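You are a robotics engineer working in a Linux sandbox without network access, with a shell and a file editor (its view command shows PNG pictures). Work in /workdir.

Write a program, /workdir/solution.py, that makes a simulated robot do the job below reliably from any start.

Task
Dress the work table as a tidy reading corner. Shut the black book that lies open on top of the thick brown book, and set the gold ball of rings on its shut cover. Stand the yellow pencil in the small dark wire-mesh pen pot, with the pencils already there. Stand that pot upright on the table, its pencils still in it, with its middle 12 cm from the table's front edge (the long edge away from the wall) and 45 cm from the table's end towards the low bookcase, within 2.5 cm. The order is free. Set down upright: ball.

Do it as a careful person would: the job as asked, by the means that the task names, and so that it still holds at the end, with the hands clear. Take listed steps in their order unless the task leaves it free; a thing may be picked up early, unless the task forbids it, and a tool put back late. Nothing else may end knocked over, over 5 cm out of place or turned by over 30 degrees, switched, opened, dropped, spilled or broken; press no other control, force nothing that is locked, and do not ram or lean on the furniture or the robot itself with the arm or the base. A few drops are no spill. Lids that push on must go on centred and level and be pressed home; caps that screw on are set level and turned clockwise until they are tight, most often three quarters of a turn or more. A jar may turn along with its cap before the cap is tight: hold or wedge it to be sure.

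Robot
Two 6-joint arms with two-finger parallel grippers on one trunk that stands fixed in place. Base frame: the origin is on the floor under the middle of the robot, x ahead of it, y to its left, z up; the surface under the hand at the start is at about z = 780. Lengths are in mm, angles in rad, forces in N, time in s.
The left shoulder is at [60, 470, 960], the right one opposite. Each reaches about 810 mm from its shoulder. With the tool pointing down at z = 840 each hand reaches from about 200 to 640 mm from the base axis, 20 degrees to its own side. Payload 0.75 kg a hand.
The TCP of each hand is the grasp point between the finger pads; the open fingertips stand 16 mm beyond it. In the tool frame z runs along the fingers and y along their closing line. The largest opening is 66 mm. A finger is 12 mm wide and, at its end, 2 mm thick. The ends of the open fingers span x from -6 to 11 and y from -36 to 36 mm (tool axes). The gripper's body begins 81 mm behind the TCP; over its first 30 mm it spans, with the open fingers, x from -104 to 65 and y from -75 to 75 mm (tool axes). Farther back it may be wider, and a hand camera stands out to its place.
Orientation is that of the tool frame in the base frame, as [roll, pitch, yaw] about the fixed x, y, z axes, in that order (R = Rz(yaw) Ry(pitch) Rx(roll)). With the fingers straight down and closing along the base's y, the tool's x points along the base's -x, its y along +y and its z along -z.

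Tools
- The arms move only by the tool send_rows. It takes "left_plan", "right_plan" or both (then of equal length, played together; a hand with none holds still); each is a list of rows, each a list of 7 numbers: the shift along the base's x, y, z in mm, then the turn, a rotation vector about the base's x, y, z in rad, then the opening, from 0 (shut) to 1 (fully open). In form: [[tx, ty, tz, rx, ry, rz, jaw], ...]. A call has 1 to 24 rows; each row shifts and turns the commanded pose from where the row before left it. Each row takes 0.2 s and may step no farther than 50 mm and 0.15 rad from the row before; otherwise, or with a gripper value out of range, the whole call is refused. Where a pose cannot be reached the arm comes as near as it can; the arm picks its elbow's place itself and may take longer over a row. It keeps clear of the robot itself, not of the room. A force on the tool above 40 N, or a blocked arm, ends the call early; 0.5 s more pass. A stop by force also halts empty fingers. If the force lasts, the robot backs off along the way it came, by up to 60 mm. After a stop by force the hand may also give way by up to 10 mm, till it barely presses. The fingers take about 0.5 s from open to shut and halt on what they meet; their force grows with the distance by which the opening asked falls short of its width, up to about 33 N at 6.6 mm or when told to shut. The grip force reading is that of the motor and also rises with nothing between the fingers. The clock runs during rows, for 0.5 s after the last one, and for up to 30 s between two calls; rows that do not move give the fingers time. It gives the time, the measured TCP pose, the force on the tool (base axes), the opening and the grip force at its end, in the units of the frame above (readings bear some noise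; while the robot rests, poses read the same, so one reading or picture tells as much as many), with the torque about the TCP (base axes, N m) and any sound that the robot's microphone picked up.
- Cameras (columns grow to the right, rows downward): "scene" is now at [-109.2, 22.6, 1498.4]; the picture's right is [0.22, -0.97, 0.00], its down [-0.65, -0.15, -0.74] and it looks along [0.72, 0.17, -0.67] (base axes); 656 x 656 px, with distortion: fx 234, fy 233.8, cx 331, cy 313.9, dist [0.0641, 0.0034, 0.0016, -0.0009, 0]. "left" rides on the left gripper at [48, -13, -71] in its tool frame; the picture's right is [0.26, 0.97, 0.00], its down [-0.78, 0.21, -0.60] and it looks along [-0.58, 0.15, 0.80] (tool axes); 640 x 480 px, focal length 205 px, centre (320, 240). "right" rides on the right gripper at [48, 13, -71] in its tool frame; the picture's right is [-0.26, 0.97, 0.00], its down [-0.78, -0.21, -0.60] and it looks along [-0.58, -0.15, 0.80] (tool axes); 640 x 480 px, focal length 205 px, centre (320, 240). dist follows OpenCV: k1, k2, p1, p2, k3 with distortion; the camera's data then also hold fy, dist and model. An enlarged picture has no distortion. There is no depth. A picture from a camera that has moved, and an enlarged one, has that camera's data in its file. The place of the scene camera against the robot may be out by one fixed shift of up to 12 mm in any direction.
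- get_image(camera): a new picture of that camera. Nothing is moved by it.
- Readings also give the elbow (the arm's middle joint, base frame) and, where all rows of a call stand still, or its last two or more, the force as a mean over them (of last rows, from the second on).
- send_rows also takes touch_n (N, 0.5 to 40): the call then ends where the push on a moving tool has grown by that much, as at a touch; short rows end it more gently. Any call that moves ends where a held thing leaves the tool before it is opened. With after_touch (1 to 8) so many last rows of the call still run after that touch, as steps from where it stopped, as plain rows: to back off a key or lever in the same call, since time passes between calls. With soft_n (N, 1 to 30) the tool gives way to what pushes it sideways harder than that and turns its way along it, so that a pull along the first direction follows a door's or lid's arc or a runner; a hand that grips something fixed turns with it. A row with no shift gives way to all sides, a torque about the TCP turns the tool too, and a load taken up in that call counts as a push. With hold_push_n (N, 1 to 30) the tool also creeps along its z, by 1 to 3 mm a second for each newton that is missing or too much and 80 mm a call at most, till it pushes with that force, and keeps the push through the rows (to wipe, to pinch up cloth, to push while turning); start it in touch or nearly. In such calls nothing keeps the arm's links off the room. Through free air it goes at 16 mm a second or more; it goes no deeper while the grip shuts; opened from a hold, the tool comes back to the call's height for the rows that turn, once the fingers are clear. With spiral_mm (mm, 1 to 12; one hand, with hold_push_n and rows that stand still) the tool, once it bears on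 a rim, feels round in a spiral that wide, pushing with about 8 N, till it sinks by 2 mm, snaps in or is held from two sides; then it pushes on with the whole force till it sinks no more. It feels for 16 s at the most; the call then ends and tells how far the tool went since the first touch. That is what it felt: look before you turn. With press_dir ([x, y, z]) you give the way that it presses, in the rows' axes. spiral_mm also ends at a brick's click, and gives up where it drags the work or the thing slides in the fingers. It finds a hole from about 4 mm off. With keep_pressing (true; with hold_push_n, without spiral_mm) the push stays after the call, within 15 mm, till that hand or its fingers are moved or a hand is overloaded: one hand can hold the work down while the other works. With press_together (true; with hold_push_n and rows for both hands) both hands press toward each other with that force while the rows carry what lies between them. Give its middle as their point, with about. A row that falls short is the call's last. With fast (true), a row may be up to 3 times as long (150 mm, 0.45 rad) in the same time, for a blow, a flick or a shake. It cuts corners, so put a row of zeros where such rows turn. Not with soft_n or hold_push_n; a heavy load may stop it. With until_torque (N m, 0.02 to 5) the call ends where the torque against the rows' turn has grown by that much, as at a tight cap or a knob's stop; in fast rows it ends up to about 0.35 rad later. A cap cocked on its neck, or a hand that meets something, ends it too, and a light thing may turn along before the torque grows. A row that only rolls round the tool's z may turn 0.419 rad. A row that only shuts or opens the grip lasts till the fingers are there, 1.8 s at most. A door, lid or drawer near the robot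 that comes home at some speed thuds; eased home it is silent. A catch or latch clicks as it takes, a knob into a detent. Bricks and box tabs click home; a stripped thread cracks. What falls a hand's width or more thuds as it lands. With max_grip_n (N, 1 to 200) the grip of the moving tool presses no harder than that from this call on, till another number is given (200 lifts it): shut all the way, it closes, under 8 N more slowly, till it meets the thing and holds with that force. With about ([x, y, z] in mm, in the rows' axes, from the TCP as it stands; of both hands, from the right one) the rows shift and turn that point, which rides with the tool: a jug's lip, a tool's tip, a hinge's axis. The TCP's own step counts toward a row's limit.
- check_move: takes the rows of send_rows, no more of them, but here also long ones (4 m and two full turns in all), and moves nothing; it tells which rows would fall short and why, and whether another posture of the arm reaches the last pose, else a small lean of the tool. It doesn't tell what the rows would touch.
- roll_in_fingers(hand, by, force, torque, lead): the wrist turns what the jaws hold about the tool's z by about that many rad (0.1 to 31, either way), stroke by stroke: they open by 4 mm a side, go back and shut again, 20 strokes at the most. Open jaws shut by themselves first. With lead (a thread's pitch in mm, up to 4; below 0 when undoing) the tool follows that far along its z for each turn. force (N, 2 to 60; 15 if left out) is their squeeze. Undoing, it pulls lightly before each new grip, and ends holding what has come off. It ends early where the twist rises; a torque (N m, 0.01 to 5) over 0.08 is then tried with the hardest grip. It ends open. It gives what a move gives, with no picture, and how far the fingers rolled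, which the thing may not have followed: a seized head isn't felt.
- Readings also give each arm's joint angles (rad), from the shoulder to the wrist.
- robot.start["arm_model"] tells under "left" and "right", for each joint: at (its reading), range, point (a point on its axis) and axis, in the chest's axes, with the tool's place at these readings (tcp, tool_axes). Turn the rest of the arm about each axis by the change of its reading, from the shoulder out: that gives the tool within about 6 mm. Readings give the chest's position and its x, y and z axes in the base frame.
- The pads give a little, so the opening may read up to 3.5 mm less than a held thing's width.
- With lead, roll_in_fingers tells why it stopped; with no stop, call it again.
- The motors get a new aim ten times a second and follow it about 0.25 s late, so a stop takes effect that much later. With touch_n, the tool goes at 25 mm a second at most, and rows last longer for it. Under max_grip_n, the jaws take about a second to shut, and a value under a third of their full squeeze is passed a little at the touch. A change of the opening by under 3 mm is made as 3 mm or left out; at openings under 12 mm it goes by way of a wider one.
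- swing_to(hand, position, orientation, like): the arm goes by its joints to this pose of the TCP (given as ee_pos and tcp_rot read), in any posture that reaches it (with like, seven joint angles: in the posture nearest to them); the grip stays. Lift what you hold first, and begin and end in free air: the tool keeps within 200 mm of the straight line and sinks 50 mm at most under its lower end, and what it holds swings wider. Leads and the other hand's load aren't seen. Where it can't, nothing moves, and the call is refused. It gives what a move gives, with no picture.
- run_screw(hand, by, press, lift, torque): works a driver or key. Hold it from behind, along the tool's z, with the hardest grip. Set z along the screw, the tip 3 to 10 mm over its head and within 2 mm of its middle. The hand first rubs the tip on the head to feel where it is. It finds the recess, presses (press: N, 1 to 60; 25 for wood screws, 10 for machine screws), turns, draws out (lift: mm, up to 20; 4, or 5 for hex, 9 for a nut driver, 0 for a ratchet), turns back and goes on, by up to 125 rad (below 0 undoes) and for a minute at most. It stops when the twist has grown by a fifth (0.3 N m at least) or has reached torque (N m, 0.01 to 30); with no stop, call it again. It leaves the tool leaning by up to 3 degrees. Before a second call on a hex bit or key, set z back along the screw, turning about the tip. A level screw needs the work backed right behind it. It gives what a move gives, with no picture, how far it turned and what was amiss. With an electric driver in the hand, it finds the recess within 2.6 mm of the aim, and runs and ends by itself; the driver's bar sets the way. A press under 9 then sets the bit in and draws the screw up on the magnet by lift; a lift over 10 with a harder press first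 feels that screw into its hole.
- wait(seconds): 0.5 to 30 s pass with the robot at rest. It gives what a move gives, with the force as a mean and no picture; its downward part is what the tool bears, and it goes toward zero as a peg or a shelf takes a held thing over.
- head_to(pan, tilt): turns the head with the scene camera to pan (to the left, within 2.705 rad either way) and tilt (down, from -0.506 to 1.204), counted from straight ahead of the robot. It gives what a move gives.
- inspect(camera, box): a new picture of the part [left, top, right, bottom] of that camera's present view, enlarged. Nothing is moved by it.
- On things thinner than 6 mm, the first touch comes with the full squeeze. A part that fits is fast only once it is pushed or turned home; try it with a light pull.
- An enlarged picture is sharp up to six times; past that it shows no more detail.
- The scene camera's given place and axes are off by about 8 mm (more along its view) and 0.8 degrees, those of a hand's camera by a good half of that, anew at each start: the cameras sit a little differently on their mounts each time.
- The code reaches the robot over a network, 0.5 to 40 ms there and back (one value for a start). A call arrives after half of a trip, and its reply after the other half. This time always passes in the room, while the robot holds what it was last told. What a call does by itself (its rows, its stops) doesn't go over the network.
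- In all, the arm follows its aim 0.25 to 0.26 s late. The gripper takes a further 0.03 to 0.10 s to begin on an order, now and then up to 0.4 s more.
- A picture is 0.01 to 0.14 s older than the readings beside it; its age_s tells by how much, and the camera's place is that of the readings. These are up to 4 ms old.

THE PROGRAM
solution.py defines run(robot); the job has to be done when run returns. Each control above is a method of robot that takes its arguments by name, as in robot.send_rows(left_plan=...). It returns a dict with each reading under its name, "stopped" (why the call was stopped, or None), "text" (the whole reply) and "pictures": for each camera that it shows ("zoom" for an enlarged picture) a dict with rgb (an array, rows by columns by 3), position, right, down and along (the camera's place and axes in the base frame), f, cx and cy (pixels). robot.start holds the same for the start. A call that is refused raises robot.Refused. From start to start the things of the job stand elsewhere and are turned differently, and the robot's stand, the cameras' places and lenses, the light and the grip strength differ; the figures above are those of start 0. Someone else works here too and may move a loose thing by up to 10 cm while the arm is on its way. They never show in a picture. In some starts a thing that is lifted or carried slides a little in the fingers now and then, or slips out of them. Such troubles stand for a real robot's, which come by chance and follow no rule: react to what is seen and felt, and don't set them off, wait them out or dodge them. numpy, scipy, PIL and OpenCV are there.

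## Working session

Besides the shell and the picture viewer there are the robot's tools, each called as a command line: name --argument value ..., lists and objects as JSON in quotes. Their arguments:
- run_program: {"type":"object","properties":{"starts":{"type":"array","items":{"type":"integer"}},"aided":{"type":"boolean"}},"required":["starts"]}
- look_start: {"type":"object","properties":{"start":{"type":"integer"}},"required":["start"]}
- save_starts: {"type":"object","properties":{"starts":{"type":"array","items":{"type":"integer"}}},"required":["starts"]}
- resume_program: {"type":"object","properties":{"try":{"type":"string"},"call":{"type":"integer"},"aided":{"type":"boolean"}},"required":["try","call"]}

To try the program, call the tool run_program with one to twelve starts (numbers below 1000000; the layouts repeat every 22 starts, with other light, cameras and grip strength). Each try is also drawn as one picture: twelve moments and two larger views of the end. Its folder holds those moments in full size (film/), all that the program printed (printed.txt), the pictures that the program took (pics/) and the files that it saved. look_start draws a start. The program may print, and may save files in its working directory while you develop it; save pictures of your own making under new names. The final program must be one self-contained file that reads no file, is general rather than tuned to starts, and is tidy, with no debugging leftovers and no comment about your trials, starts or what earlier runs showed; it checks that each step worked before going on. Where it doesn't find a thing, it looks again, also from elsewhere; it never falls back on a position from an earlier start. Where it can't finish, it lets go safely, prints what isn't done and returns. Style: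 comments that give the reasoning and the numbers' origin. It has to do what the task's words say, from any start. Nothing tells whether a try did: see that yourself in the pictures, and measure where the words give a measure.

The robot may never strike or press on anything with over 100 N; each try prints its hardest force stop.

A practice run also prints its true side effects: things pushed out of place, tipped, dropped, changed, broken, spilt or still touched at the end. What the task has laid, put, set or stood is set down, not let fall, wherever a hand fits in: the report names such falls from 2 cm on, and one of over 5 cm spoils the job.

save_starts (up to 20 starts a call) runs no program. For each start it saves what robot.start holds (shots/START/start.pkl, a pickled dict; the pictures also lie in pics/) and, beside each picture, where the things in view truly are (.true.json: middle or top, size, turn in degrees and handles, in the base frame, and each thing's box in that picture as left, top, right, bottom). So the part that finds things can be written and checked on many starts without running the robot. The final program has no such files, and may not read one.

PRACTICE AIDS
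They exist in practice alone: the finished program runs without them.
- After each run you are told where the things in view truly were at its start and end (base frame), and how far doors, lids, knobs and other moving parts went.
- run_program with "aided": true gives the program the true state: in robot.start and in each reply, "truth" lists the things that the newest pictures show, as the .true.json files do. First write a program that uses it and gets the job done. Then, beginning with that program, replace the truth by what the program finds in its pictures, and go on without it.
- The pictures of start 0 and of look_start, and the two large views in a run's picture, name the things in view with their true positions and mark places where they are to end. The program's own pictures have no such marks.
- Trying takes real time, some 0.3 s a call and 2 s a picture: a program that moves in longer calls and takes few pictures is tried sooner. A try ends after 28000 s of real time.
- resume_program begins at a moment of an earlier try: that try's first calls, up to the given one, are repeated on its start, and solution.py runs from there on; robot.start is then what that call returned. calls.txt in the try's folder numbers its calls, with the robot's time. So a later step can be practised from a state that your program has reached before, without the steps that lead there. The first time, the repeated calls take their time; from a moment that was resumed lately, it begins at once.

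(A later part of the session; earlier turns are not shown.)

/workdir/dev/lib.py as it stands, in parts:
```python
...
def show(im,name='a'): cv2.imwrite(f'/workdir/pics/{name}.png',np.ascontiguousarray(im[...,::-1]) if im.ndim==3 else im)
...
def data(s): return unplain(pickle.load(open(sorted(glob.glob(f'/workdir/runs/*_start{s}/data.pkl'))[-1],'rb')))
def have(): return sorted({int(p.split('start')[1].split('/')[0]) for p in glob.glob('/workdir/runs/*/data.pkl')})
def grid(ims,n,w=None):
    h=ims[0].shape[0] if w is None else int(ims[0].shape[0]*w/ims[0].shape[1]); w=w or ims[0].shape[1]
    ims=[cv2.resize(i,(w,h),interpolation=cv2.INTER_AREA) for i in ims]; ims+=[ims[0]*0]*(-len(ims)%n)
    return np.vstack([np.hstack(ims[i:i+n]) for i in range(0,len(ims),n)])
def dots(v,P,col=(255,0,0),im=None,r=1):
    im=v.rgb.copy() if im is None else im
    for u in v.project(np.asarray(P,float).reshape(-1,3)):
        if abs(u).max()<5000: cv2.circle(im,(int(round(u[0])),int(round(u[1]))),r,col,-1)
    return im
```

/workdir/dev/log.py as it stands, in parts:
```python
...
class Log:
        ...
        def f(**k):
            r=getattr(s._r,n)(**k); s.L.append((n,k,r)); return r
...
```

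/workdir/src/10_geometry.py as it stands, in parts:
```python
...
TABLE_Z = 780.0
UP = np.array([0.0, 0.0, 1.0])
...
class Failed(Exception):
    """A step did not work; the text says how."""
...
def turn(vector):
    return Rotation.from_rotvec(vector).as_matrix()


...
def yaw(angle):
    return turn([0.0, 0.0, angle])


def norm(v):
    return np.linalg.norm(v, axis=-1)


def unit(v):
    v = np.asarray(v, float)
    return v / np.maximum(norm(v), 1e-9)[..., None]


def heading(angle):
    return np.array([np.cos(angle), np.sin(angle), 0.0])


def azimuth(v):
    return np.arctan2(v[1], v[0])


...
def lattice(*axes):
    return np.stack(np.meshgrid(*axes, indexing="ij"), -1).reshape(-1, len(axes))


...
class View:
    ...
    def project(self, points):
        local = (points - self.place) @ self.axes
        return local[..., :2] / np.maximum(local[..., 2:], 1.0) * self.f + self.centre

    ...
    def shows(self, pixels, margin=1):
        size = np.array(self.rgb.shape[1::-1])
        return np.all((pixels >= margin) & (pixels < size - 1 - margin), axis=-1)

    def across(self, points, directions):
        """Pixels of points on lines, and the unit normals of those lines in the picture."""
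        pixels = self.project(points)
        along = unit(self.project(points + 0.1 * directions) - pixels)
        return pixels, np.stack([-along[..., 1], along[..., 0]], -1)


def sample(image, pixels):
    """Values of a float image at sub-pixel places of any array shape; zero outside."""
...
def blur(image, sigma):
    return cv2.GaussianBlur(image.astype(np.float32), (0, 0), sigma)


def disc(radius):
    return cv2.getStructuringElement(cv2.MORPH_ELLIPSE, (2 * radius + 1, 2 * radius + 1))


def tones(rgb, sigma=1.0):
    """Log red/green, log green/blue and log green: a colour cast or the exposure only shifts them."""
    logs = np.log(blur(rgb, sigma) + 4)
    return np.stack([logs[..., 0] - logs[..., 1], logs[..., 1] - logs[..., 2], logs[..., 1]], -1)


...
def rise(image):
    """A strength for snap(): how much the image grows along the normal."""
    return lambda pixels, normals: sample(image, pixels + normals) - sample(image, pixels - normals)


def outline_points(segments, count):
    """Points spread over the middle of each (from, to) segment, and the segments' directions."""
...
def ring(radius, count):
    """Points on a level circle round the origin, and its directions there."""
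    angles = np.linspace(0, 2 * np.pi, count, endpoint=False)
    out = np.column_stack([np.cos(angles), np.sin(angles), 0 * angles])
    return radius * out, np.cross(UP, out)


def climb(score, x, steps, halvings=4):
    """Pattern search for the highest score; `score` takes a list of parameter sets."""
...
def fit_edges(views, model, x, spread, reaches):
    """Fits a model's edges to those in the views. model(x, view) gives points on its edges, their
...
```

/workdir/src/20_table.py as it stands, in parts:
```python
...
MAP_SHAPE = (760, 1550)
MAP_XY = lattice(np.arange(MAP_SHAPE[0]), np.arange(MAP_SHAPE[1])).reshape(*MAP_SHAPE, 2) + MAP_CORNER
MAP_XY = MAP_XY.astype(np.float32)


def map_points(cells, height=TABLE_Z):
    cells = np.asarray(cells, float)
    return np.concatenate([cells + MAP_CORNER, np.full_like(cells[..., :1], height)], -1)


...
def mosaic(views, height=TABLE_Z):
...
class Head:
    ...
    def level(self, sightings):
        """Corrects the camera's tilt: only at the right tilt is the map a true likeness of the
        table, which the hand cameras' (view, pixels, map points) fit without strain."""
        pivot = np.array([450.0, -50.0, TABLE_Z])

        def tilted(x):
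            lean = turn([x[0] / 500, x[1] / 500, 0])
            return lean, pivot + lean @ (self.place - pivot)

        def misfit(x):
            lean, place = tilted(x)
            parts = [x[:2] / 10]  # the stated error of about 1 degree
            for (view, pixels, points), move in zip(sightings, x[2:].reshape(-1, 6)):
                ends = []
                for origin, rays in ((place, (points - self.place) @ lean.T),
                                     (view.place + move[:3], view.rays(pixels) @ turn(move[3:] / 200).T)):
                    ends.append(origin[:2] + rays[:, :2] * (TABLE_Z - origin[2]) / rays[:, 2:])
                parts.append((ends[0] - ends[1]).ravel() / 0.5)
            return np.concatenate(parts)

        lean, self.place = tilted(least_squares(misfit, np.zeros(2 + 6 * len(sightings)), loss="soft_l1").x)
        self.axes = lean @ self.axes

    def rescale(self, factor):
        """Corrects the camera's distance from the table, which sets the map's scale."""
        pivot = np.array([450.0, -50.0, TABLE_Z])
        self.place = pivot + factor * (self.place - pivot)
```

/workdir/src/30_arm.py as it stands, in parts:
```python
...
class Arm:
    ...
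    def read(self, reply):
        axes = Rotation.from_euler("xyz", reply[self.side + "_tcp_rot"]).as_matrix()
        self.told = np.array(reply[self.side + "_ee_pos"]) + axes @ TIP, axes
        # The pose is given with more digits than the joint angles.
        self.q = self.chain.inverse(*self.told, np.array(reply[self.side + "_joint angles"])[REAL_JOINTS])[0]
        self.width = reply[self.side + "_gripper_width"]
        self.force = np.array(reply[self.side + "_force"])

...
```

View /workdir/pics/a.png

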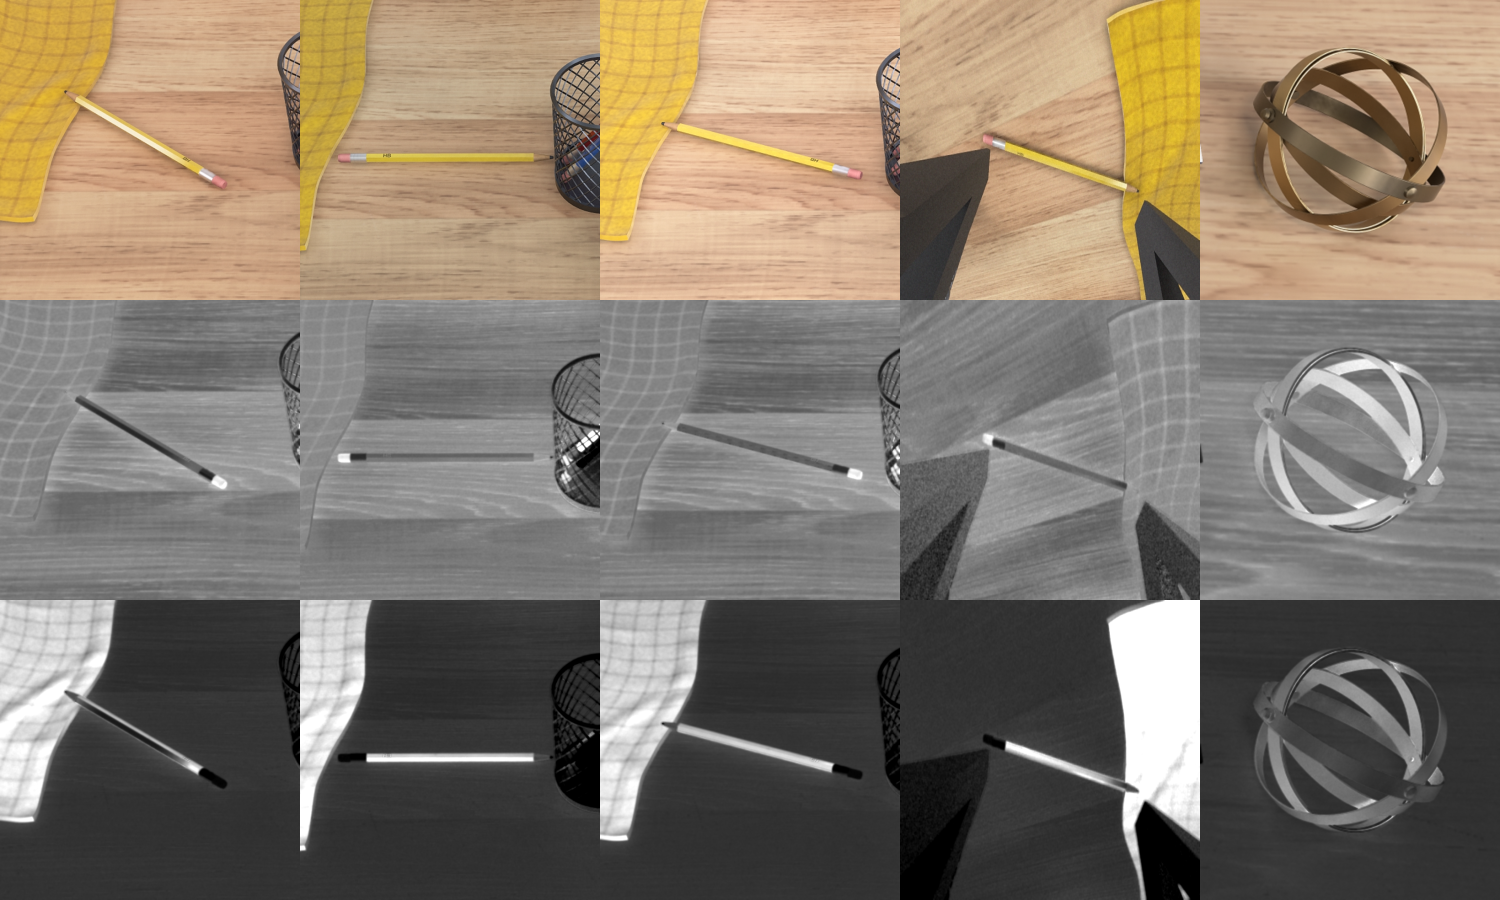

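```bash
cd /workdir; cat > src/40_things.py <<'EOF'


# ---------------------------------------------------------------- finding the things

def off_wood(rgb, sigma=1.0):
    """The tones of a picture less those of the wood in it, which takes out light and colour cast."""
    tone = tones(rgb, sigma)
    warm = (tone[..., 0] + tone[..., 1] > 0.15) & (tone[..., 1] < 0.45) & (tone[..., 2] > 4.3)
    usual = [0.18, 0.21, 5.1]
    return tone - (np.median(tone[warm], axis=0) if warm.mean() > 0.05 else usual).astype(np.float32)


def ramp(values, low, high):
    return np.clip((values - low) / (high - low), 0, 1).astype(np.float32)


def on_map(view, image, height):
    """An image of the view's size as a map of the level plane at `height`."""
    points = np.concatenate([MAP_XY, np.full(MAP_SHAPE + (1,), height, np.float32)], -1)
    return sample(image, view.project(points))


def find_corner(view):
    """The table's front left corner, and the directions towards the wall and towards that end."""
    tone = off_wood(view.rgb, 2.0)
    # The floor beside the table is greyer and darker; the cloth, at the end, is yellower.
    top = ramp(tone[..., 0] + tone[..., 1], -0.2, -0.05) * ramp(tone[..., 2], -0.6, -0.25)
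    along, inward = np.linspace(20, 420, 30), np.linspace(15, 220, 20)
    edge = np.concatenate([np.outer(along, [0, -1, 0]), np.outer(inward, [1, 0, 0])])
    inside = np.repeat([[1.0, 0, 0], [0, -1.0, 0]], [len(along), len(inward)], axis=0)

    def placed(x, points):
        return points @ np.swapaxes(turn(x[..., 2:] * UP), -1, -2) + (x * [1, 1, 0] + TABLE_Z * UP)[..., None, :]

    def score(x):
        return sum(np.sign(d) * sample(top, view.project(placed(x, edge + d * inside))).mean(1)
                   for d in (-20, -6, 6, 20)) / 2

    tried = lattice(np.arange(130, 420, 6), np.arange(380, 800, 6), [0.0])
    x, contrast = climb(score, tried[score(tried).argmax()], [4, 4, 0.02], 2)
    x, share = fit_edges([view], lambda x, *_, **__: (placed(x, edge), np.cross(UP, inside), True),
                         x, [10, 10, 0.03], (6, 3))
    if contrast < 0.4 or share < 0.6:
        raise Failed("the table's corner is not in view")
    return np.array([x[0], x[1], TABLE_Z]), heading(x[2]), heading(x[2] + np.pi / 2)


class Book:
    """The black book: the middle of its hinge, the heading from there to the pages' far edge,
    and how far the cover is open. The sizes are measured in pictures of it."""

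    LENGTH, WIDTH, TOP = 221.0, 137.0, 839.0
    PAGE = (107.5, 134.0, 837.0)  # half its length, its far edge, its height

    def __init__(self, x):
        self.x = np.array(x, float)
        self.hinge = np.array([x[0], x[1], self.TOP])
        self.out, self.side, self.angle = heading(x[2]), heading(x[2] + np.pi / 2), x[3]
        self.middle = self.hinge + self.out * (self.WIDTH / 2 - 4)

    def radial(self, angle):
        return np.cos(angle) * self.out + np.sin(angle) * UP

    def cover_corners(self):
        half, far = self.side * self.LENGTH / 2, self.radial(self.angle) * self.WIDTH
        return self.hinge + np.array([-half, far - half, far + half, half])

    def page_corners(self):
        half, far = self.side * self.PAGE[0], self.out * self.PAGE[1]
        return self.hinge + np.array([-half, far - half, far + half, half]) + (self.PAGE[2] - self.TOP) * UP

    def outline(self):
        cover, page = self.cover_corners(), self.page_corners()
        return outline_points([(cover[k], cover[(k + 1) % 4]) for k in range(4)]
                              + [(page[k], page[k + 1]) for k in range(3)], 16)


def whiteness(view):
    """Paper has a third more blue than the wood, and is less than half as warm."""
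    tone = off_wood(view.rgb)
    return ramp(tone[..., 2] - tone[..., 1], 0.05, 0.2) * ramp(-tone[..., 0] - tone[..., 1], 0.1, 0.2)


def find_open_book(views):
    """Roughly: the largest white patch, with the pages in the half that has print on it."""
    white = np.max([on_map(view, whiteness(view), Book.TOP) for view in views], axis=0) > 0.5
    patch = cv2.morphologyEx(white.astype(np.uint8), cv2.MORPH_CLOSE, disc(2))
    contours = cv2.findContours(patch, cv2.RETR_EXTERNAL, cv2.CHAIN_APPROX_SIMPLE)[0]
    patch = cv2.drawContours(patch, contours, -1, 1, -1)
    patch = cv2.morphologyEx(patch, cv2.MORPH_OPEN, disc(45))  # takes out the index cards
    count, labels, stats, _ = cv2.connectedComponentsWithStats(patch)
    if count < 2 or stats[1:, 4].max() < 35000:
        raise Failed("no open book is in view")
    patch = (labels == 1 + stats[1:, 4].argmax()).astype(np.uint8)
    middle, _, degrees = cv2.minAreaRect(np.argwhere(patch).astype(np.float32))
    light = mosaic(views, Book.TOP)[0][..., 1]
    ink = cv2.morphologyEx(light, cv2.MORPH_BLACKHAT, disc(4)) > 25
    marks = np.argwhere(ink & (cv2.erode(patch, disc(15)) > 0))
    if len(marks) < 30:
        raise Failed("the book's pages can't be told from its cover")
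    towards = np.append(marks.mean(0) - middle, 0)
    outward = max(np.radians(degrees) + np.arange(4) * np.pi / 2, key=lambda a: heading(a) @ towards)
    return Book([*map_points(middle)[:2], outward, np.pi])


def fit_open_book(view, book, pivot=None):
    """Fits the open book's outline. With a pivot, the scale about that point is fitted too."""
    white = blur(whiteness(view), 3)

    def score(tried):
        values = []
        for x in tried:
            guess = Book(x)
            points, directions = guess.outline()
            pixels, normals = view.across(points, directions)
            normals *= np.sign(((view.project(guess.hinge) - pixels) * normals).sum(1, keepdims=True))
            values.append(np.delete(rise(white)(pixels, 6 * normals), np.s_[48:64]).mean())  # less the hinge
        return np.array(values)

    tried = book.x * [1, 1, 1, 0] + lattice(np.arange(-30, 31, 6), [-8, 0, 8], [0], np.radians(np.arange(140, 186, 5)))
    x = climb(score, tried[score(tried).argmax()], [4, 4, 0.02, 0.05], 2)[0]
    centre = np.zeros(3) if pivot is None else pivot

    def model(x, *_, **__):
        points, directions = Book(x[:4]).outline()
        return centre + (points - centre) / x[4], directions, True

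    x, share = fit_edges([view], model, [*x, 1.0], [20, 20, 0.1, 0.2, 1e-6 if pivot is None else 0.03], (5, 3, 2))
    if share < 0.6:
        raise Failed("the open book's outline can't be made out")
    return Book(x[:4]), x[4]


class Pot:
    """The pen pot: the middle of its foot, and the way that its pencils lean."""

    RADIUS, HEIGHT = 38.5, 98.0  # the middle of the rim's wire; it is 80 across outside

    def __init__(self, foot, lean):
        self.foot, self.lean = foot, lean

    def pencils(self):
        """Where the pencils in it begin and end: from the foot of one wall over the other's rim."""
        return self.foot - 33 * self.lean + 5 * UP, self.foot + 64 * self.lean + 148 * UP


def pot_score(view, sigma):
    """Gives a score for feet of the pot: a grey wire circle above a dark grey disc."""
    tone = off_wood(view.rgb, sigma)
    grey = ramp(-tone[..., 0] - tone[..., 1], 0.05, 0.3)
    dark = ramp(-tone[..., 2], 0.4, 0.9)
    out = ring(1.0, 40)[0]
    wire = blur(grey * (0.5 + 0.5 * dark), sigma)
    floor = blur(grey * dark, sigma)

    def score(feet):
        def at(image, radius, height):
            return sample(image, view.project(feet[:, None] + radius * out + height * UP))

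        rim = at(wire, Pot.RADIUS, Pot.HEIGHT - 2) - at(wire, Pot.RADIUS + 7, Pot.HEIGHT - 2)
        foot = at(floor, Pot.RADIUS - 6, 3) - at(floor, Pot.RADIUS + 7, 3)
        return np.sqrt(np.maximum(rim.mean(1), 0) * np.maximum(foot.mean(1), 0))

    return score


def find_pot(views):
    best = 0.0, None, None
    for view in views:
        feet = map_points(lattice(np.arange(0, MAP_SHAPE[0], 5), np.arange(0, MAP_SHAPE[1], 5)))
        feet = feet[view.shows(view.project(feet)) & view.shows(view.project(feet + Pot.HEIGHT * UP))]
        if len(feet):
            foot = feet[pot_score(view, 1.5)(feet).argmax()]
            foot, value = climb(pot_score(view, 0.7), foot, [3, 3, 0])
            best = max(best, (value, foot, view), key=lambda found: found[0])
    value, foot, view = best
    if value < 0.25:
        raise Failed("the pen pot is not in view")
    tone = off_wood(view.rgb)
    paint = blur(np.maximum(ramp(tone[..., 0], 0.3, 0.7), ramp(-tone[..., 1], 0.45, 0.7)), 3)  # red or blue
    pots = [Pot(foot, lean) for lean in ring(1.0, 72)[0]]
    pot = max(pots, key=lambda pot: sample(paint, view.project(np.linspace(*pot.pencils(), 40))).mean())
    pot.value = value
    return pot


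class Pencil:
    """The yellow pencil: its middle, and the direction of its point."""

    HALF, RADIUS = 86.0, 4.0

    def __init__(self, middle, direction):
        self.middle, self.direction = middle, direction


def pencil_cues(view):
    """Its paint is yellower than the wood, and less red than wood or cloth even where it glints."""
    tone = off_wood(view.rgb, 0.7)
    paint = (ramp(-tone[..., 0], 0.02, 0.1) + ramp(tone[..., 1], 0.1, 0.6)) * ramp(tone[..., 2], -0.9, -0.5)
    rubber = ramp(tone[..., 0], 0.05, 0.2) * ramp(-tone[..., 1], -0.1, 0.05)
    return paint, rubber


def pencil_score(view):
    """Gives a score for the pencil's middles and directions, about 1 where it is. From the middle,
    paint runs from -62 to 70 with ferrule and bare wood beyond, and the rubber sits at -81."""
    paint, rubber = [blur(cue, 1.0) for cue in pencil_cues(view)]
    along = np.concatenate([np.linspace(-60, 68, 33), [-68, 76, -81]])[:, None]

    def score(middles, directions):
        points = middles[:, None] + along * directions[:, None]
        aside = unit(np.cross(directions[:, None], points - view.place))
        on, left, right = [sum(sample(paint, view.project(points + (d + e) * aside)) for e in (-2, 2)) / 2
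                           for d in (0, -9, 9)]
        ridge = np.maximum(on - (left + right) / 2 - abs(left - right) / 4, -0.2)
        return (0.5 * ridge[:, :-3].mean(1) - 0.04 * ridge[:, -3:-1].sum(1)
                + 0.15 * sample(rubber, view.project(points[:, -1])))

    return score


def find_pencil(views):
    """The yellow pencil where it lies on the table."""
    height, best = TABLE_Z + Pencil.RADIUS, (0.0, None)
    for view in views:
        paint = on_map(view, pencil_cues(view)[0], height)
        narrow = (cv2.morphologyEx(paint, cv2.MORPH_TOPHAT, disc(7)) > 0.55).astype(np.uint8)
        lines = cv2.HoughLinesP(narrow, 1, np.pi / 180, 45, minLineLength=50, maxLineGap=4)
        if lines is None:
            continue
        ends = map_points(lines.reshape(-1, 2, 2)[:200, :, ::-1], height)
        tried = np.array([[*((a + b) / 2 + slide * unit(b - a))[:2], azimuth(sign * (b - a))]
                          for a, b in ends for sign in (-1, 1) for slide in range(-48, 49, 4)])
        score = pencil_score(view)

        def placed(x):
            return x * [1, 1, 0] + height * UP, turn(x[..., 2:] * UP)[..., 0]

        x, value = climb(lambda x: score(*placed(x)), tried[score(*placed(tried)).argmax()], [3, 3, 0.04])
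        best = max(best, (value, Pencil(*placed(x))), key=lambda found: found[0])
    if best[0] < 0.3:
        raise Failed("the yellow pencil is not in view on the table")
    best[1].value = best[0]
    return best[1]
EOF
cat > dev/p1.py <<'EOF'
exec(open('/workdir/dev/lib.py').read())
ims=[]
for s in have():
    D=data(s); T=D['truth']; t0=time.time()
    c=find_corner(D['corner']); piv=np.array([450.,-50,780])
    b=find_open_book(D['sweep']); b,k=fit_open_book(D['book'],b,piv); f=lambda p:piv+k*(p-piv)
    cv=T['cover of marsh and meadowsweet']; off=b.hinge-cv['pivot']; ya=(b.x[2]-np.radians(0 if s!=3 else 178)+np.pi)%(2*np.pi)-np.pi
    tr=lambda p:yaw(-ya)@(f(p)-b.hinge)+cv['pivot']
    p=find_pot(D['sweep']); p2=find_pot([D['hpot'][0][1]]); p3=find_pot([D['hpot'][0][0]]); q=find_pencil(D['sweep']); q2=find_pencil([D['hpencil'][0][1]]); q3=find_pencil([D['hpencil'][0][0]])
    print(s,'k %.3f ya %.1f th %.1f'%(k,np.degrees(ya),np.degrees(b.angle)-cv['now']),'corner',tr(c[0])[:2],'%.1f'%np.degrees(azimuth(c[1])),'pot',(tr(p.foot)-T['pen pot']['centre'])[:2],(p2.foot-p.foot)[:2],(p3.foot-p.foot)[:2],'%.2f %.2f %.2f'%(p.value,p2.value,p3.value),np.degrees([azimuth(p.lean),azimuth(p2.lean)]).round(),
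      'pencil',(tr(q.middle)-T['pencil']['centre'])[:2],(q2.middle-q.middle)[:2],(np.degrees([azimuth(x.direction) for x in(q,q2,q3)])-T['pencil']['yaw']).round(),'%.2f %.2f %.2f'%(q.value,q2.value,q3.value),'%.0fs'%(time.time()-t0))
    ims.append(dots(D['book'],piv+(b.outline()[0]-piv)/k,r=2))
show(grid(ims[:4],4,400))
EOF
python dev/p1.py
```

```text
0 k 1.000 ya 0.5 th -1.9 corner [253.8 649.3] 0.3 pot [ 1.3 -0.1] [0.  2.1] [0.6 0.9] 0.54 0.56 0.49 [-125.  145.] pencil [5.6 0.5] [-3.   0.6] [0. 0. 0.] 0.70 0.74 0.52 2sTraceback (most recent call last):
  File "/workdir/dev/p1.py", line 5, in <module>
    c=find_corner(D['corner']); piv=np.array([450.,-50,780])
  File "/workdir/src/40_things.py", line 44, in find_corner
    raise Failed("the table's corner is not in view")
Failed: the table's corner is not in view
```

```bash
cd /workdir; python - <<'EOF'
exec(open('/workdir/dev/lib.py').read())
ims=[]
g=lambda x:np.repeat(np.clip(x*255,0,255).astype(np.uint8)[...,None],3,-1)
for s in (2,3,12,16):
    v=data(s)['corner']; tone=off_wood(v.rgb,2.)
    ims.append(np.vstack([cv2.resize(i[:300],(400,188)) for i in(v.rgb,g(.7+2*(tone[...,0]+tone[...,1])),g(.7+.6*tone[...,2]))]))
show(np.hstack(ims))
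EOF
```

```text
(no output)
```

View /workdir/pics/a.png

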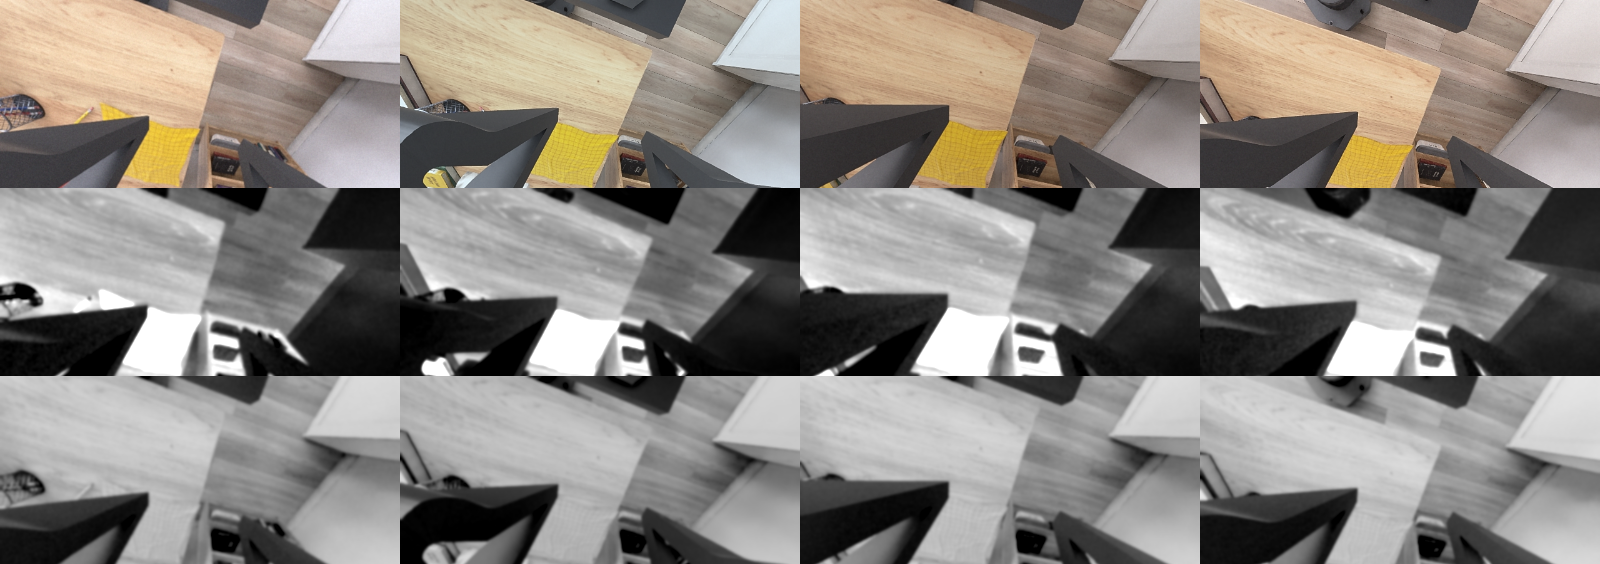

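```bash
cd /workdir; python - <<'EOF'
s=open('src/40_things.py').read()
s=s.replace('''    top = ramp(tone[..., 0] + tone[..., 1], -0.2, -0.05) * ramp(tone[..., 2], -0.6, -0.25)
''','''    top = ramp(tone[..., 0] + tone[..., 1], -0.15, 0.1) + ramp(tone[..., 2], -0.4, 0.2)
''')
s=s.replace('''        return sum(np.sign(d) * sample(top, view.project(placed(x, edge + d * inside))).mean(1)
                   for d in (-20, -6, 6, 20)) / 2
''','''        pixels = np.array([view.project(placed(x, edge + d * inside)) for d in (-12, -5, 5, 12)])
        values = sample(top, pixels)
        steps = np.clip(values[2:].min(0) - values[:2].max(0), -0.3, 0.3) * view.shows(pixels).all(0)
        return steps.mean(1) / 0.3
''')
s=s.replace("np.arange(130, 420, 6), np.arange(380, 800, 6), [0.0])","np.arange(130, 420, 4), np.arange(380, 800, 4), [0.0])").replace("if contrast < 0.4 or share < 0.6:","print(round(contrast,2),round(share,2),end=' ')\n    if contrast < 0.3 or share < 0.5:")
s=s.replace("    if share < 0.6:\n        raise Failed(\"the open book","    print(round(share,2),end=' ')\n    if share < 0.6:\n        raise Failed(\"the open book")
open('src/40_things.py','w').write(s)
EOF
python dev/p1.py
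```

```text
1.0 0.96 0.8 0 k 1.000 ya 0.5 th -1.9 corner [253.5 649.1] 0.4 pot [ 1.3 -0.1] [0.  2.1] [0.6 0.9] 0.54 0.56 0.49 [-125.  145.] pencil [5.6 0.5] [-3.   0.6] [0. 0. 0.] 0.70 0.74 0.52 2s
0.66 0.94 0.81 2 k 0.998 ya -0.3 th -0.8 corner [206.2 549.2] -0.8 pot [-1.5 -0.7] [1.3 1.9] [0.8 1.1] 0.53 0.52 0.47 [-150.  130.] pencil [ 1.2 -2.9] [ 3.6 -0.2] [-1. -2. -1.] 0.66 0.72 0.55 2s
0.8 0.98 0.33 Traceback (most recent call last):
  File "/workdir/dev/p1.py", line 6, in <module>
    b=find_open_book(D['sweep']); b,k=fit_open_book(D['book'],b,piv); f=lambda p:piv+k*(p-piv)
                                      ~~~~~~~~~~~~~^^^^^^^^^^^^^^^^^
  File "/workdir/src/40_things.py", line 134, in fit_open_book
    raise Failed("the open book's outline can't be made out")
Failed: the open book's outline can't be made out
```

```bash
cd /workdir; python - <<'EOF'
exec(open('/workdir/dev/lib.py').read())
ims=[]
for s in have():
    D=data(s); T=D['truth']; cv=T['cover of marsh and meadowsweet']; v=D['book']; b0=find_open_book(D['sweep'])
    piv=np.array([450.,-50,780])
    if s==3:
        p=find_pot(D['sweep']); off=(p.foot-T['pen pot']['centre'])[:2]; x=np.r_[np.array(cv['pivot'][:2])+off,np.radians([178,185])]
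    else: x=fit_open_book(v,b0,piv)[0].x
    def model(x,*_,**__):
        Book.WIDTH=x[5]; Book.PAGE=(x[6],x[7],837.)
        P,Dd=Book(x[:4]).outline(); return piv+(P-piv)/x[4],Dd,True
    x[3]=np.radians(cv['now'])
    y,sh=fit_edges([v],model,[*x,1,137,107.5,134],[20,20,.1,1e-4,.03,10,10,10],(8,5,3,2))
    print(s,b0.x,y[:2],np.degrees(y[2:4]),'%.3f'%y[4],y[5:],sh); ims.append(dots(v,model(y)[0],r=1)[120:540,60:600]); Book.WIDTH=137.; Book.PAGE=(107.5,134.,837.)
show(grid([ims[0],ims[2],ims[6]],3))
EOF
```

```text
0.8 0 [484.5 -99.5   6.3   3.1] [474.5 -95.3] [360.6 163.7] 0.997 [140.2 107.  126.2] 0.9910714285714286
0.81 2 [ 396.8 -221.7    6.3    3.1] [ 399.8 -219.9] [359.8 179. ] 0.995 [136.  107.4 130.1] 0.9553571428571429
3 [ 522.5 -150.3    4.7    3.1] [ 535.6 -148.3] [176.6 185. ] 1.009 [136.5 107.  134.3] 1.0
0.85 5 [ 438.  -102.     6.3    3.1] [432.1 -97.9] [360.5 169.5] 0.983 [135.5 106.7 129.9] 1.0
0.83 12 [ 409.5 -188.     0.     3.1] [ 415.7 -190.8] [  0.5 185. ] 1.017 [135.3 107.1 130.9] 0.9910714285714286
0.78 16 [ 482.  -163.5    6.3    3.1] [ 471.2 -158.1] [359.9 163.3] 0.996 [139.5 107.1 126.5] 0.9732142857142857
0.85 19 [472.4 -95.6   6.3   3.1] [478.4 -94.9] [359.3 185. ] 0.978 [135.6 106.8 130.2] 1.0
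```

View /workdir/pics/a.png

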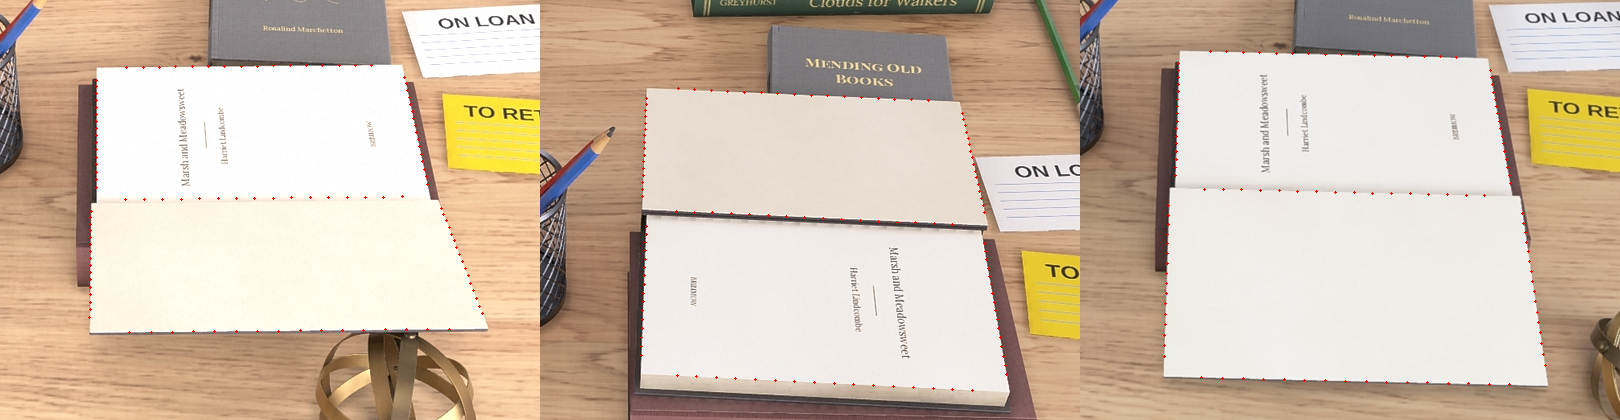

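```bash
cd /workdir; python - <<'EOF'
s=open('src/40_things.py').read()
s=s.replace('''    LENGTH, WIDTH, TOP = 221.0, 137.0, 839.0
    PAGE = (107.5, 134.0, 837.0)''','''    LENGTH, WIDTH, BOARD, TOP = 221.0, 136.0, 2.5, 839.0
    PAGE = (107.0, 132.0, 836.5)''')
s=s.replace('''    def cover_corners(self):
        half, far = self.side * self.LENGTH / 2, self.radial(self.angle) * self.WIDTH
        return self.hinge + np.array([-half, far - half, far + half, half])
''','''    def cover_corners(self):
        """Those of its inner face."""
        half, far = self.side * self.LENGTH / 2, self.radial(self.angle) * self.WIDTH
        inward = self.radial(self.angle - np.pi / 2) * self.BOARD
        return self.hinge + inward + np.array([-half, far - half, far + half, half])
''')
a=s.index("def find_open_book"); b=s.index("class Pot")
s=s[:a]+'''def guess_open_book(views):
    """The largest white patch, turned in the two ways that put the print on its pages."""
    white = np.max([on_map(view, whiteness(view), Book.TOP) for view in views], axis=0) > 0.5
    patch = cv2.morphologyEx(white.astype(np.uint8), cv2.MORPH_CLOSE, disc(2))
    contours = cv2.findContours(patch, cv2.RETR_EXTERNAL, cv2.CHAIN_APPROX_SIMPLE)[0]
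    patch = cv2.drawContours(patch, contours, -1, 1, -1)
    patch = cv2.morphologyEx(patch, cv2.MORPH_OPEN, disc(45))  # takes out the index cards
    count, labels, stats, _ = cv2.connectedComponentsWithStats(patch)
    if count < 2 or stats[1:, 4].max() < 35000:
        raise Failed("no open book is in view")
    patch = (labels == 1 + stats[1:, 4].argmax()).astype(np.uint8)
    middle, _, degrees = cv2.minAreaRect(np.argwhere(patch).astype(np.float32))
    ink = cv2.morphologyEx(mosaic(views, Book.TOP)[0][..., 1], cv2.MORPH_BLACKHAT, disc(4)) > 25
    marks = np.argwhere(ink & (cv2.erode(patch, disc(15)) > 0))
    if len(marks) < 30:
        raise Failed("the book's pages can't be told from its cover")
    towards = np.append(np.median(marks, axis=0) - middle, 0)
    return [Book([*map_points(middle)[:2], outward, np.pi])
            for outward in np.radians(degrees) + np.arange(4) * np.pi / 2 if heading(outward) @ towards >= 0]


def fit_open_book(view, guesses, scale_doubt=1e-6):
    """Fits the open book's outline. Gives the book, and by how much the map has to be scaled."""
    white = rise(blur(whiteness(view), 3))

    def contrast(x):
        book = Book(x)
        pixels, normals = view.across(*book.outline())
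        normals *= np.sign(((view.project(book.hinge) - pixels) * normals).sum(1, keepdims=True))
        return np.delete(white(pixels, 6 * normals), np.s_[48:64]).mean()  # all but the hinge

    def score(tried):
        return np.array([contrast(x) for x in tried])

    def model(x, *_, **__):
        points, directions = Book(x[:4]).outline()
        return MAP_PIVOT + (points - MAP_PIVOT) / x[4], directions, True

    fits = []
    for guess in guesses:
        shifts = lattice(np.arange(-30, 31, 6), [-8, 0, 8], [0], np.radians(np.arange(140, 186, 5)))
        shifts[:, :3] = shifts[:, :3] @ yaw(guess.x[2]).T
        tried = guess.x * [1, 1, 1, 0] + shifts
        x = climb(score, tried[score(tried).argmax()], [4, 4, 0.02, 0.05], 2)[0]
        fits.append(fit_edges([view], model, [*x, 1.0], [20, 20, 0.1, 0.2, scale_doubt], (5, 3, 2)))
    x, share = max(fits, key=lambda fit: fit[1])
    print(round(share,2),end=' ')
    if share < 0.6:
        raise Failed("the open book's outline can't be made out")
    return Book(x[:4]), x[4]


'''+s[b:]
open('src/40_things.py','w').write(s)
t=open('src/20_table.py').read()
t=t.replace("MAP_XY = MAP_XY.astype(np.float32)\n","MAP_XY = MAP_XY.astype(np.float32)\nMAP_PIVOT = np.array([450.0, -50.0, TABLE_Z])  # stays put when the map is corrected\n")
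t=t.replace("        pivot = np.array([450.0, -50.0, TABLE_Z])\n\n","\n").replace("        pivot = np.array([450.0, -50.0, TABLE_Z])\n","").replace("pivot + lean @ (self.place - pivot)","MAP_PIVOT + lean @ (self.place - MAP_PIVOT)").replace("pivot + factor * (self.place - pivot)","MAP_PIVOT + factor * (self.place - MAP_PIVOT)")
open('src/20_table.py','w').write(t)
p=open('dev/p1.py').read().replace("b=find_open_book(D['sweep']); b,k=fit_open_book(D['book'],b,piv)","b,k=fit_open_book(D['book'],guess_open_book(D['sweep']),.03)")
open('dev/p1.py','w').write(p)
EOF
python dev/p1.py; python - <<'EOF'
exec(open('/workdir/dev/lib.py').read())
ims=[]
g=lambda x:np.repeat(np.clip(x*255,0,255).astype(np.uint8)[...,None],3,-1)
for s in (0,2):
  D=data(s)
  for v in (D['pot'],D['hpot'][0][1]):
    p=find_pot([v]); tone=off_wood(v.rgb); paint=np.maximum(ramp(tone[..., 0], 0.3, 0.7), ramp(-tone[..., 1], 0.45, 0.7))
    im=dots(v,np.linspace(*p.pencils(),20),im=g(paint),r=3); im=dots(v,np.linspace(*Pot(p.foot,heading(-1.62)).pencils(),20),(0,255,0),im,r=3); ims.append(dots(v,p.foot+ring(38.5,40)[0]+96*UP,(0,200,255),im,2))
show(grid(ims,4,380))
EOF
```

```text
1.0 0.96 0.85 0 k 0.997 ya 0.6 th 1.0 corner [250.9 647.1] 0.4 pot [-2.9 -0.7] [0.  2.1] [0.6 0.9] 0.54 0.56 0.49 [-125.  145.] pencil [ 1.7 -0.5] [-3.   0.6] [0. 0. 0.] 0.70 0.74 0.52 2s
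0.66 0.94 0.97 2 k 0.996 ya -0.5 th -0.0 corner [205.4 547. ] -0.8 pot [-1.  -0.9] [1.3 1.9] [0.8 1.1] 0.53 0.52 0.47 [-150.  130.] pencil [ 1.2 -3.3] [ 3.6 -0.2] [-1. -2. -1.] 0.66 0.72 0.55 2s
0.8 0.98 0.76 3 k 1.009 ya -1.2 th -3.3 corner [211.7 595. ] -1.1 pot [ 8.3 -1.7] [2.4 1.7] [-0.6  2.6] 0.53 0.41 0.47 [-145.  140.] pencil [ 239.8 -539.6] [-213.9  539.6] [-28.  -1.  -1.] 0.67 0.73 0.50 2s
1.0 0.86 0.99 5 k 0.985 ya 0.4 th 0.1 corner [202.8 646.9] 0.3 pot [ 1.2 -0.1] [-0.1  0. ] [ 0.4 -0.6] 0.57 0.55 0.48 [-125.  150.] pencil [ 255.6 -579. ] [-260.6  585.5] [-52.  -1.  -1.] 0.64 0.71 0.55 2s
0.66 0.97 0.99 12 k 1.018 ya 0.2 th -0.3 corner [197.  545.4] 0.4 pot [-4.9 -0.9] [1.1 5.2] [-0.4  2.4] 0.54 0.40 0.43 [-155.  150.] pencil [-4.2 -0.4] [0.4 1.4] [1. 1. 1.] 0.67 0.73 0.57 2s
1.0 1.0 0.88 16 k 0.997 ya -0.2 th 0.3 corner [252.5 596.8] -0.3 pot [-1.6 -1.2] [-0.2  0.7] [0.6 1.4] 0.56 0.52 0.46 [-140.  150.] pencil [1.8 0.2] [2.4 5.3] [  -1. -180.    0.] 0.78 0.63 0.45 2s
1.0 0.96 1.0 19 k 0.980 ya -0.9 th -0.0 corner [246.7 644.9] -0.3 pot [0.5 0.5] [ 0.4 -0.2] [ 0.  -0.6] 0.54 0.53 0.49 [-120.  145.] pencil [ 229.5 -541.4] [-224.9  556.5] [-20.  -0.   0.] 0.63 0.65 0.49 2s
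```

View /workdir/pics/a.png

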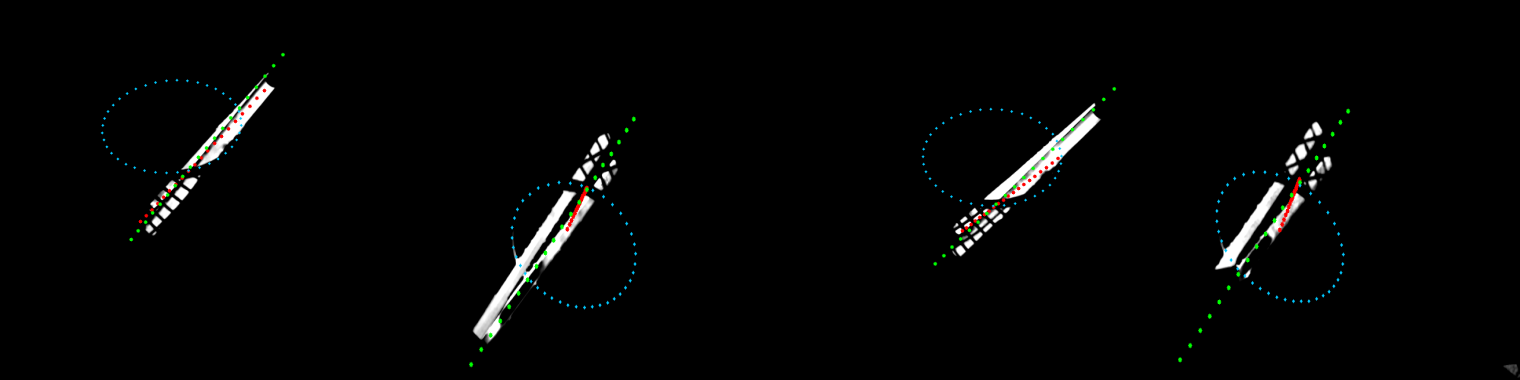

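```bash
cd /workdir; python - <<'EOF'
s=open('src/40_things.py').read()
s=s.replace('''    paint = blur(np.maximum(ramp(tone[..., 0], 0.3, 0.7), ramp(-tone[..., 1], 0.45, 0.7)), 3)  # red or blue
    pots = [Pot(foot, lean) for lean in ring(1.0, 72)[0]]
    pot = max(pots, key=lambda pot: sample(paint, view.project(np.linspace(*pot.pencils(), 40))).mean())
''','''    paint = np.maximum(ramp(tone[..., 0], 0.3, 0.7), ramp(-tone[..., 1], 0.45, 0.7))  # red or blue
    paint = blur(paint, 6 * view.f / norm(foot - view.place))

    def paint_along(pot):
        pixels = view.project(np.linspace(*pot.pencils(), 40))
        return (sample(paint, pixels).mean() - 0.15) * norm(pixels[-1] - pixels[0])

    pot = max((Pot(foot, lean) for lean in ring(1.0, 72)[0]), key=paint_along)
''')
s=s.replace('''    paint = (ramp(-tone[..., 0], 0.02, 0.1) + ramp(tone[..., 1], 0.1, 0.6)) * ramp(tone[..., 2], -0.9, -0.5)
''','''    paint = ramp(-tone[..., 0], 0.02, 0.1) + ramp(tone[..., 1], 0.1, 0.6)
    paint *= ramp(tone[..., 0], -0.35, -0.22) * ramp(tone[..., 2], -0.9, -0.5)  # neither green nor dark
''')
s=s.replace('''        fits.append(fit_edges([view], model, [*x, 1.0], [20, 20, 0.1, 0.2, scale_doubt], (5, 3, 2)))
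''','''        # The side of the block of pages may pass for a part of the page.
        fits += [fit_edges([view], model, [*(x[:2] + shift * guess.out[:2]), *x[2:], 1.0],
                           [20, 20, 0.1, 0.2, scale_doubt], (5, 3, 2)) for shift in (-6, 0, 6)]
''')
open('src/40_things.py','w').write(s)
EOF
python dev/p1.py
```

```text
1.0 0.96 0.85 0 k 0.997 ya 0.6 th 1.0 corner [250.9 647.1] 0.4 pot [-2.8 -0.7] [0.  2.1] [0.6 0.9] 0.54 0.56 0.49 [-115. -100.] pencil [ 1.6 -0.6] [-2.9  0.6] [0. 0. 0.] 0.70 0.74 0.52 2s
0.66 0.94 0.97 2 k 0.996 ya -0.5 th -0.0 corner [205.4 547. ] -0.8 pot [-1.  -0.9] [1.3 1.9] [0.8 1.1] 0.53 0.52 0.47 [-105. -115.] pencil [ 1.2 -3.4] [ 3.6 -0.1] [-1. -2. -1.] 0.66 0.72 0.55 2s
0.8 0.98 1.0 3 k 1.011 ya -1.2 th 0.1 corner [201.3 597.1] -1.1 pot [-2. -1.] [2.4 1.7] [-0.6  2.6] 0.53 0.41 0.47 [-105. -110.] pencil [1.8 1.6] [ 0.3 -0.6] [-1. -1. -1.] 0.61 0.73 0.50 2s
1.0 0.86 0.99 5 k 0.985 ya 0.4 th 0.0 corner [203.2 647. ] 0.3 pot [ 1.4 -0.1] [-0.1  0. ] [ 0.4 -0.6] 0.57 0.55 0.48 [-115. -100.] pencil [3.1 0.6] [-0.2 -1.3] [-0. -1. -1.] 0.59 0.71 0.55 2s
0.66 0.97 0.99 12 k 1.018 ya 0.2 th -0.2 corner [197.  545.5] 0.4 pot [-5.  -0.9] [1.1 5.2] [-0.4  2.4] 0.54 0.40 0.43 [-100. -105.] pencil [-4.3 -0.5] [0.6 1.5] [1. 1. 1.] 0.67 0.73 0.57 2s
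1.0 1.0 0.88 16 k 0.997 ya -0.2 th 0.2 corner [252.3 596.7] -0.3 pot [-1.7 -1.2] [-0.2  0.7] [0.6 1.4] 0.56 0.52 0.46 [-110. -100.] pencil [1.8 0.4] [2.4 5.2] [  -1. -180. -180.] 0.78 0.63 0.45 2s
1.0 0.96 1.0 19 k 0.980 ya -0.9 th 0.0 corner [246.6 644.9] -0.3 pot [0.5 0.6] [ 0.4 -0.2] [ 0.  -0.6] 0.54 0.53 0.49 [-120. -105.] pencil [1.1 1.4] [-0.2 -0.8] [-1. -0.  0.] 0.58 0.65 0.49 3s
```

```bash
cd /workdir; python - <<'EOF'
exec(open('/workdir/dev/lib.py').read())
g=lambda x:np.repeat(np.clip(x*255,0,255).astype(np.uint8)[...,None],3,-1)
def gold(v):
    t=off_wood(v.rgb,.7); return ramp(t[...,1],.06,.16)*ramp(-t[...,1],-.8,-.55)*ramp(t[...,0],-.15,-.08)*ramp(-t[...,2],-.1,.25)
rows=[]
for s in (2,19,12):
    D=data(s); v=D['sweep'][2]; vs=[D['hball'][0][1],D['hball'][1][1]]
    rows.append(np.hstack([cv2.resize(i,(int(250*i.shape[1]/i.shape[0]),250),interpolation=cv2.INTER_AREA) for i in (g(gold(v)),vs[0].rgb,g(gold(vs[0])),vs[1].rgb,g(gold(vs[1])))]))
show(np.vstack(rows))
EOF
```

```text
(no output)
```

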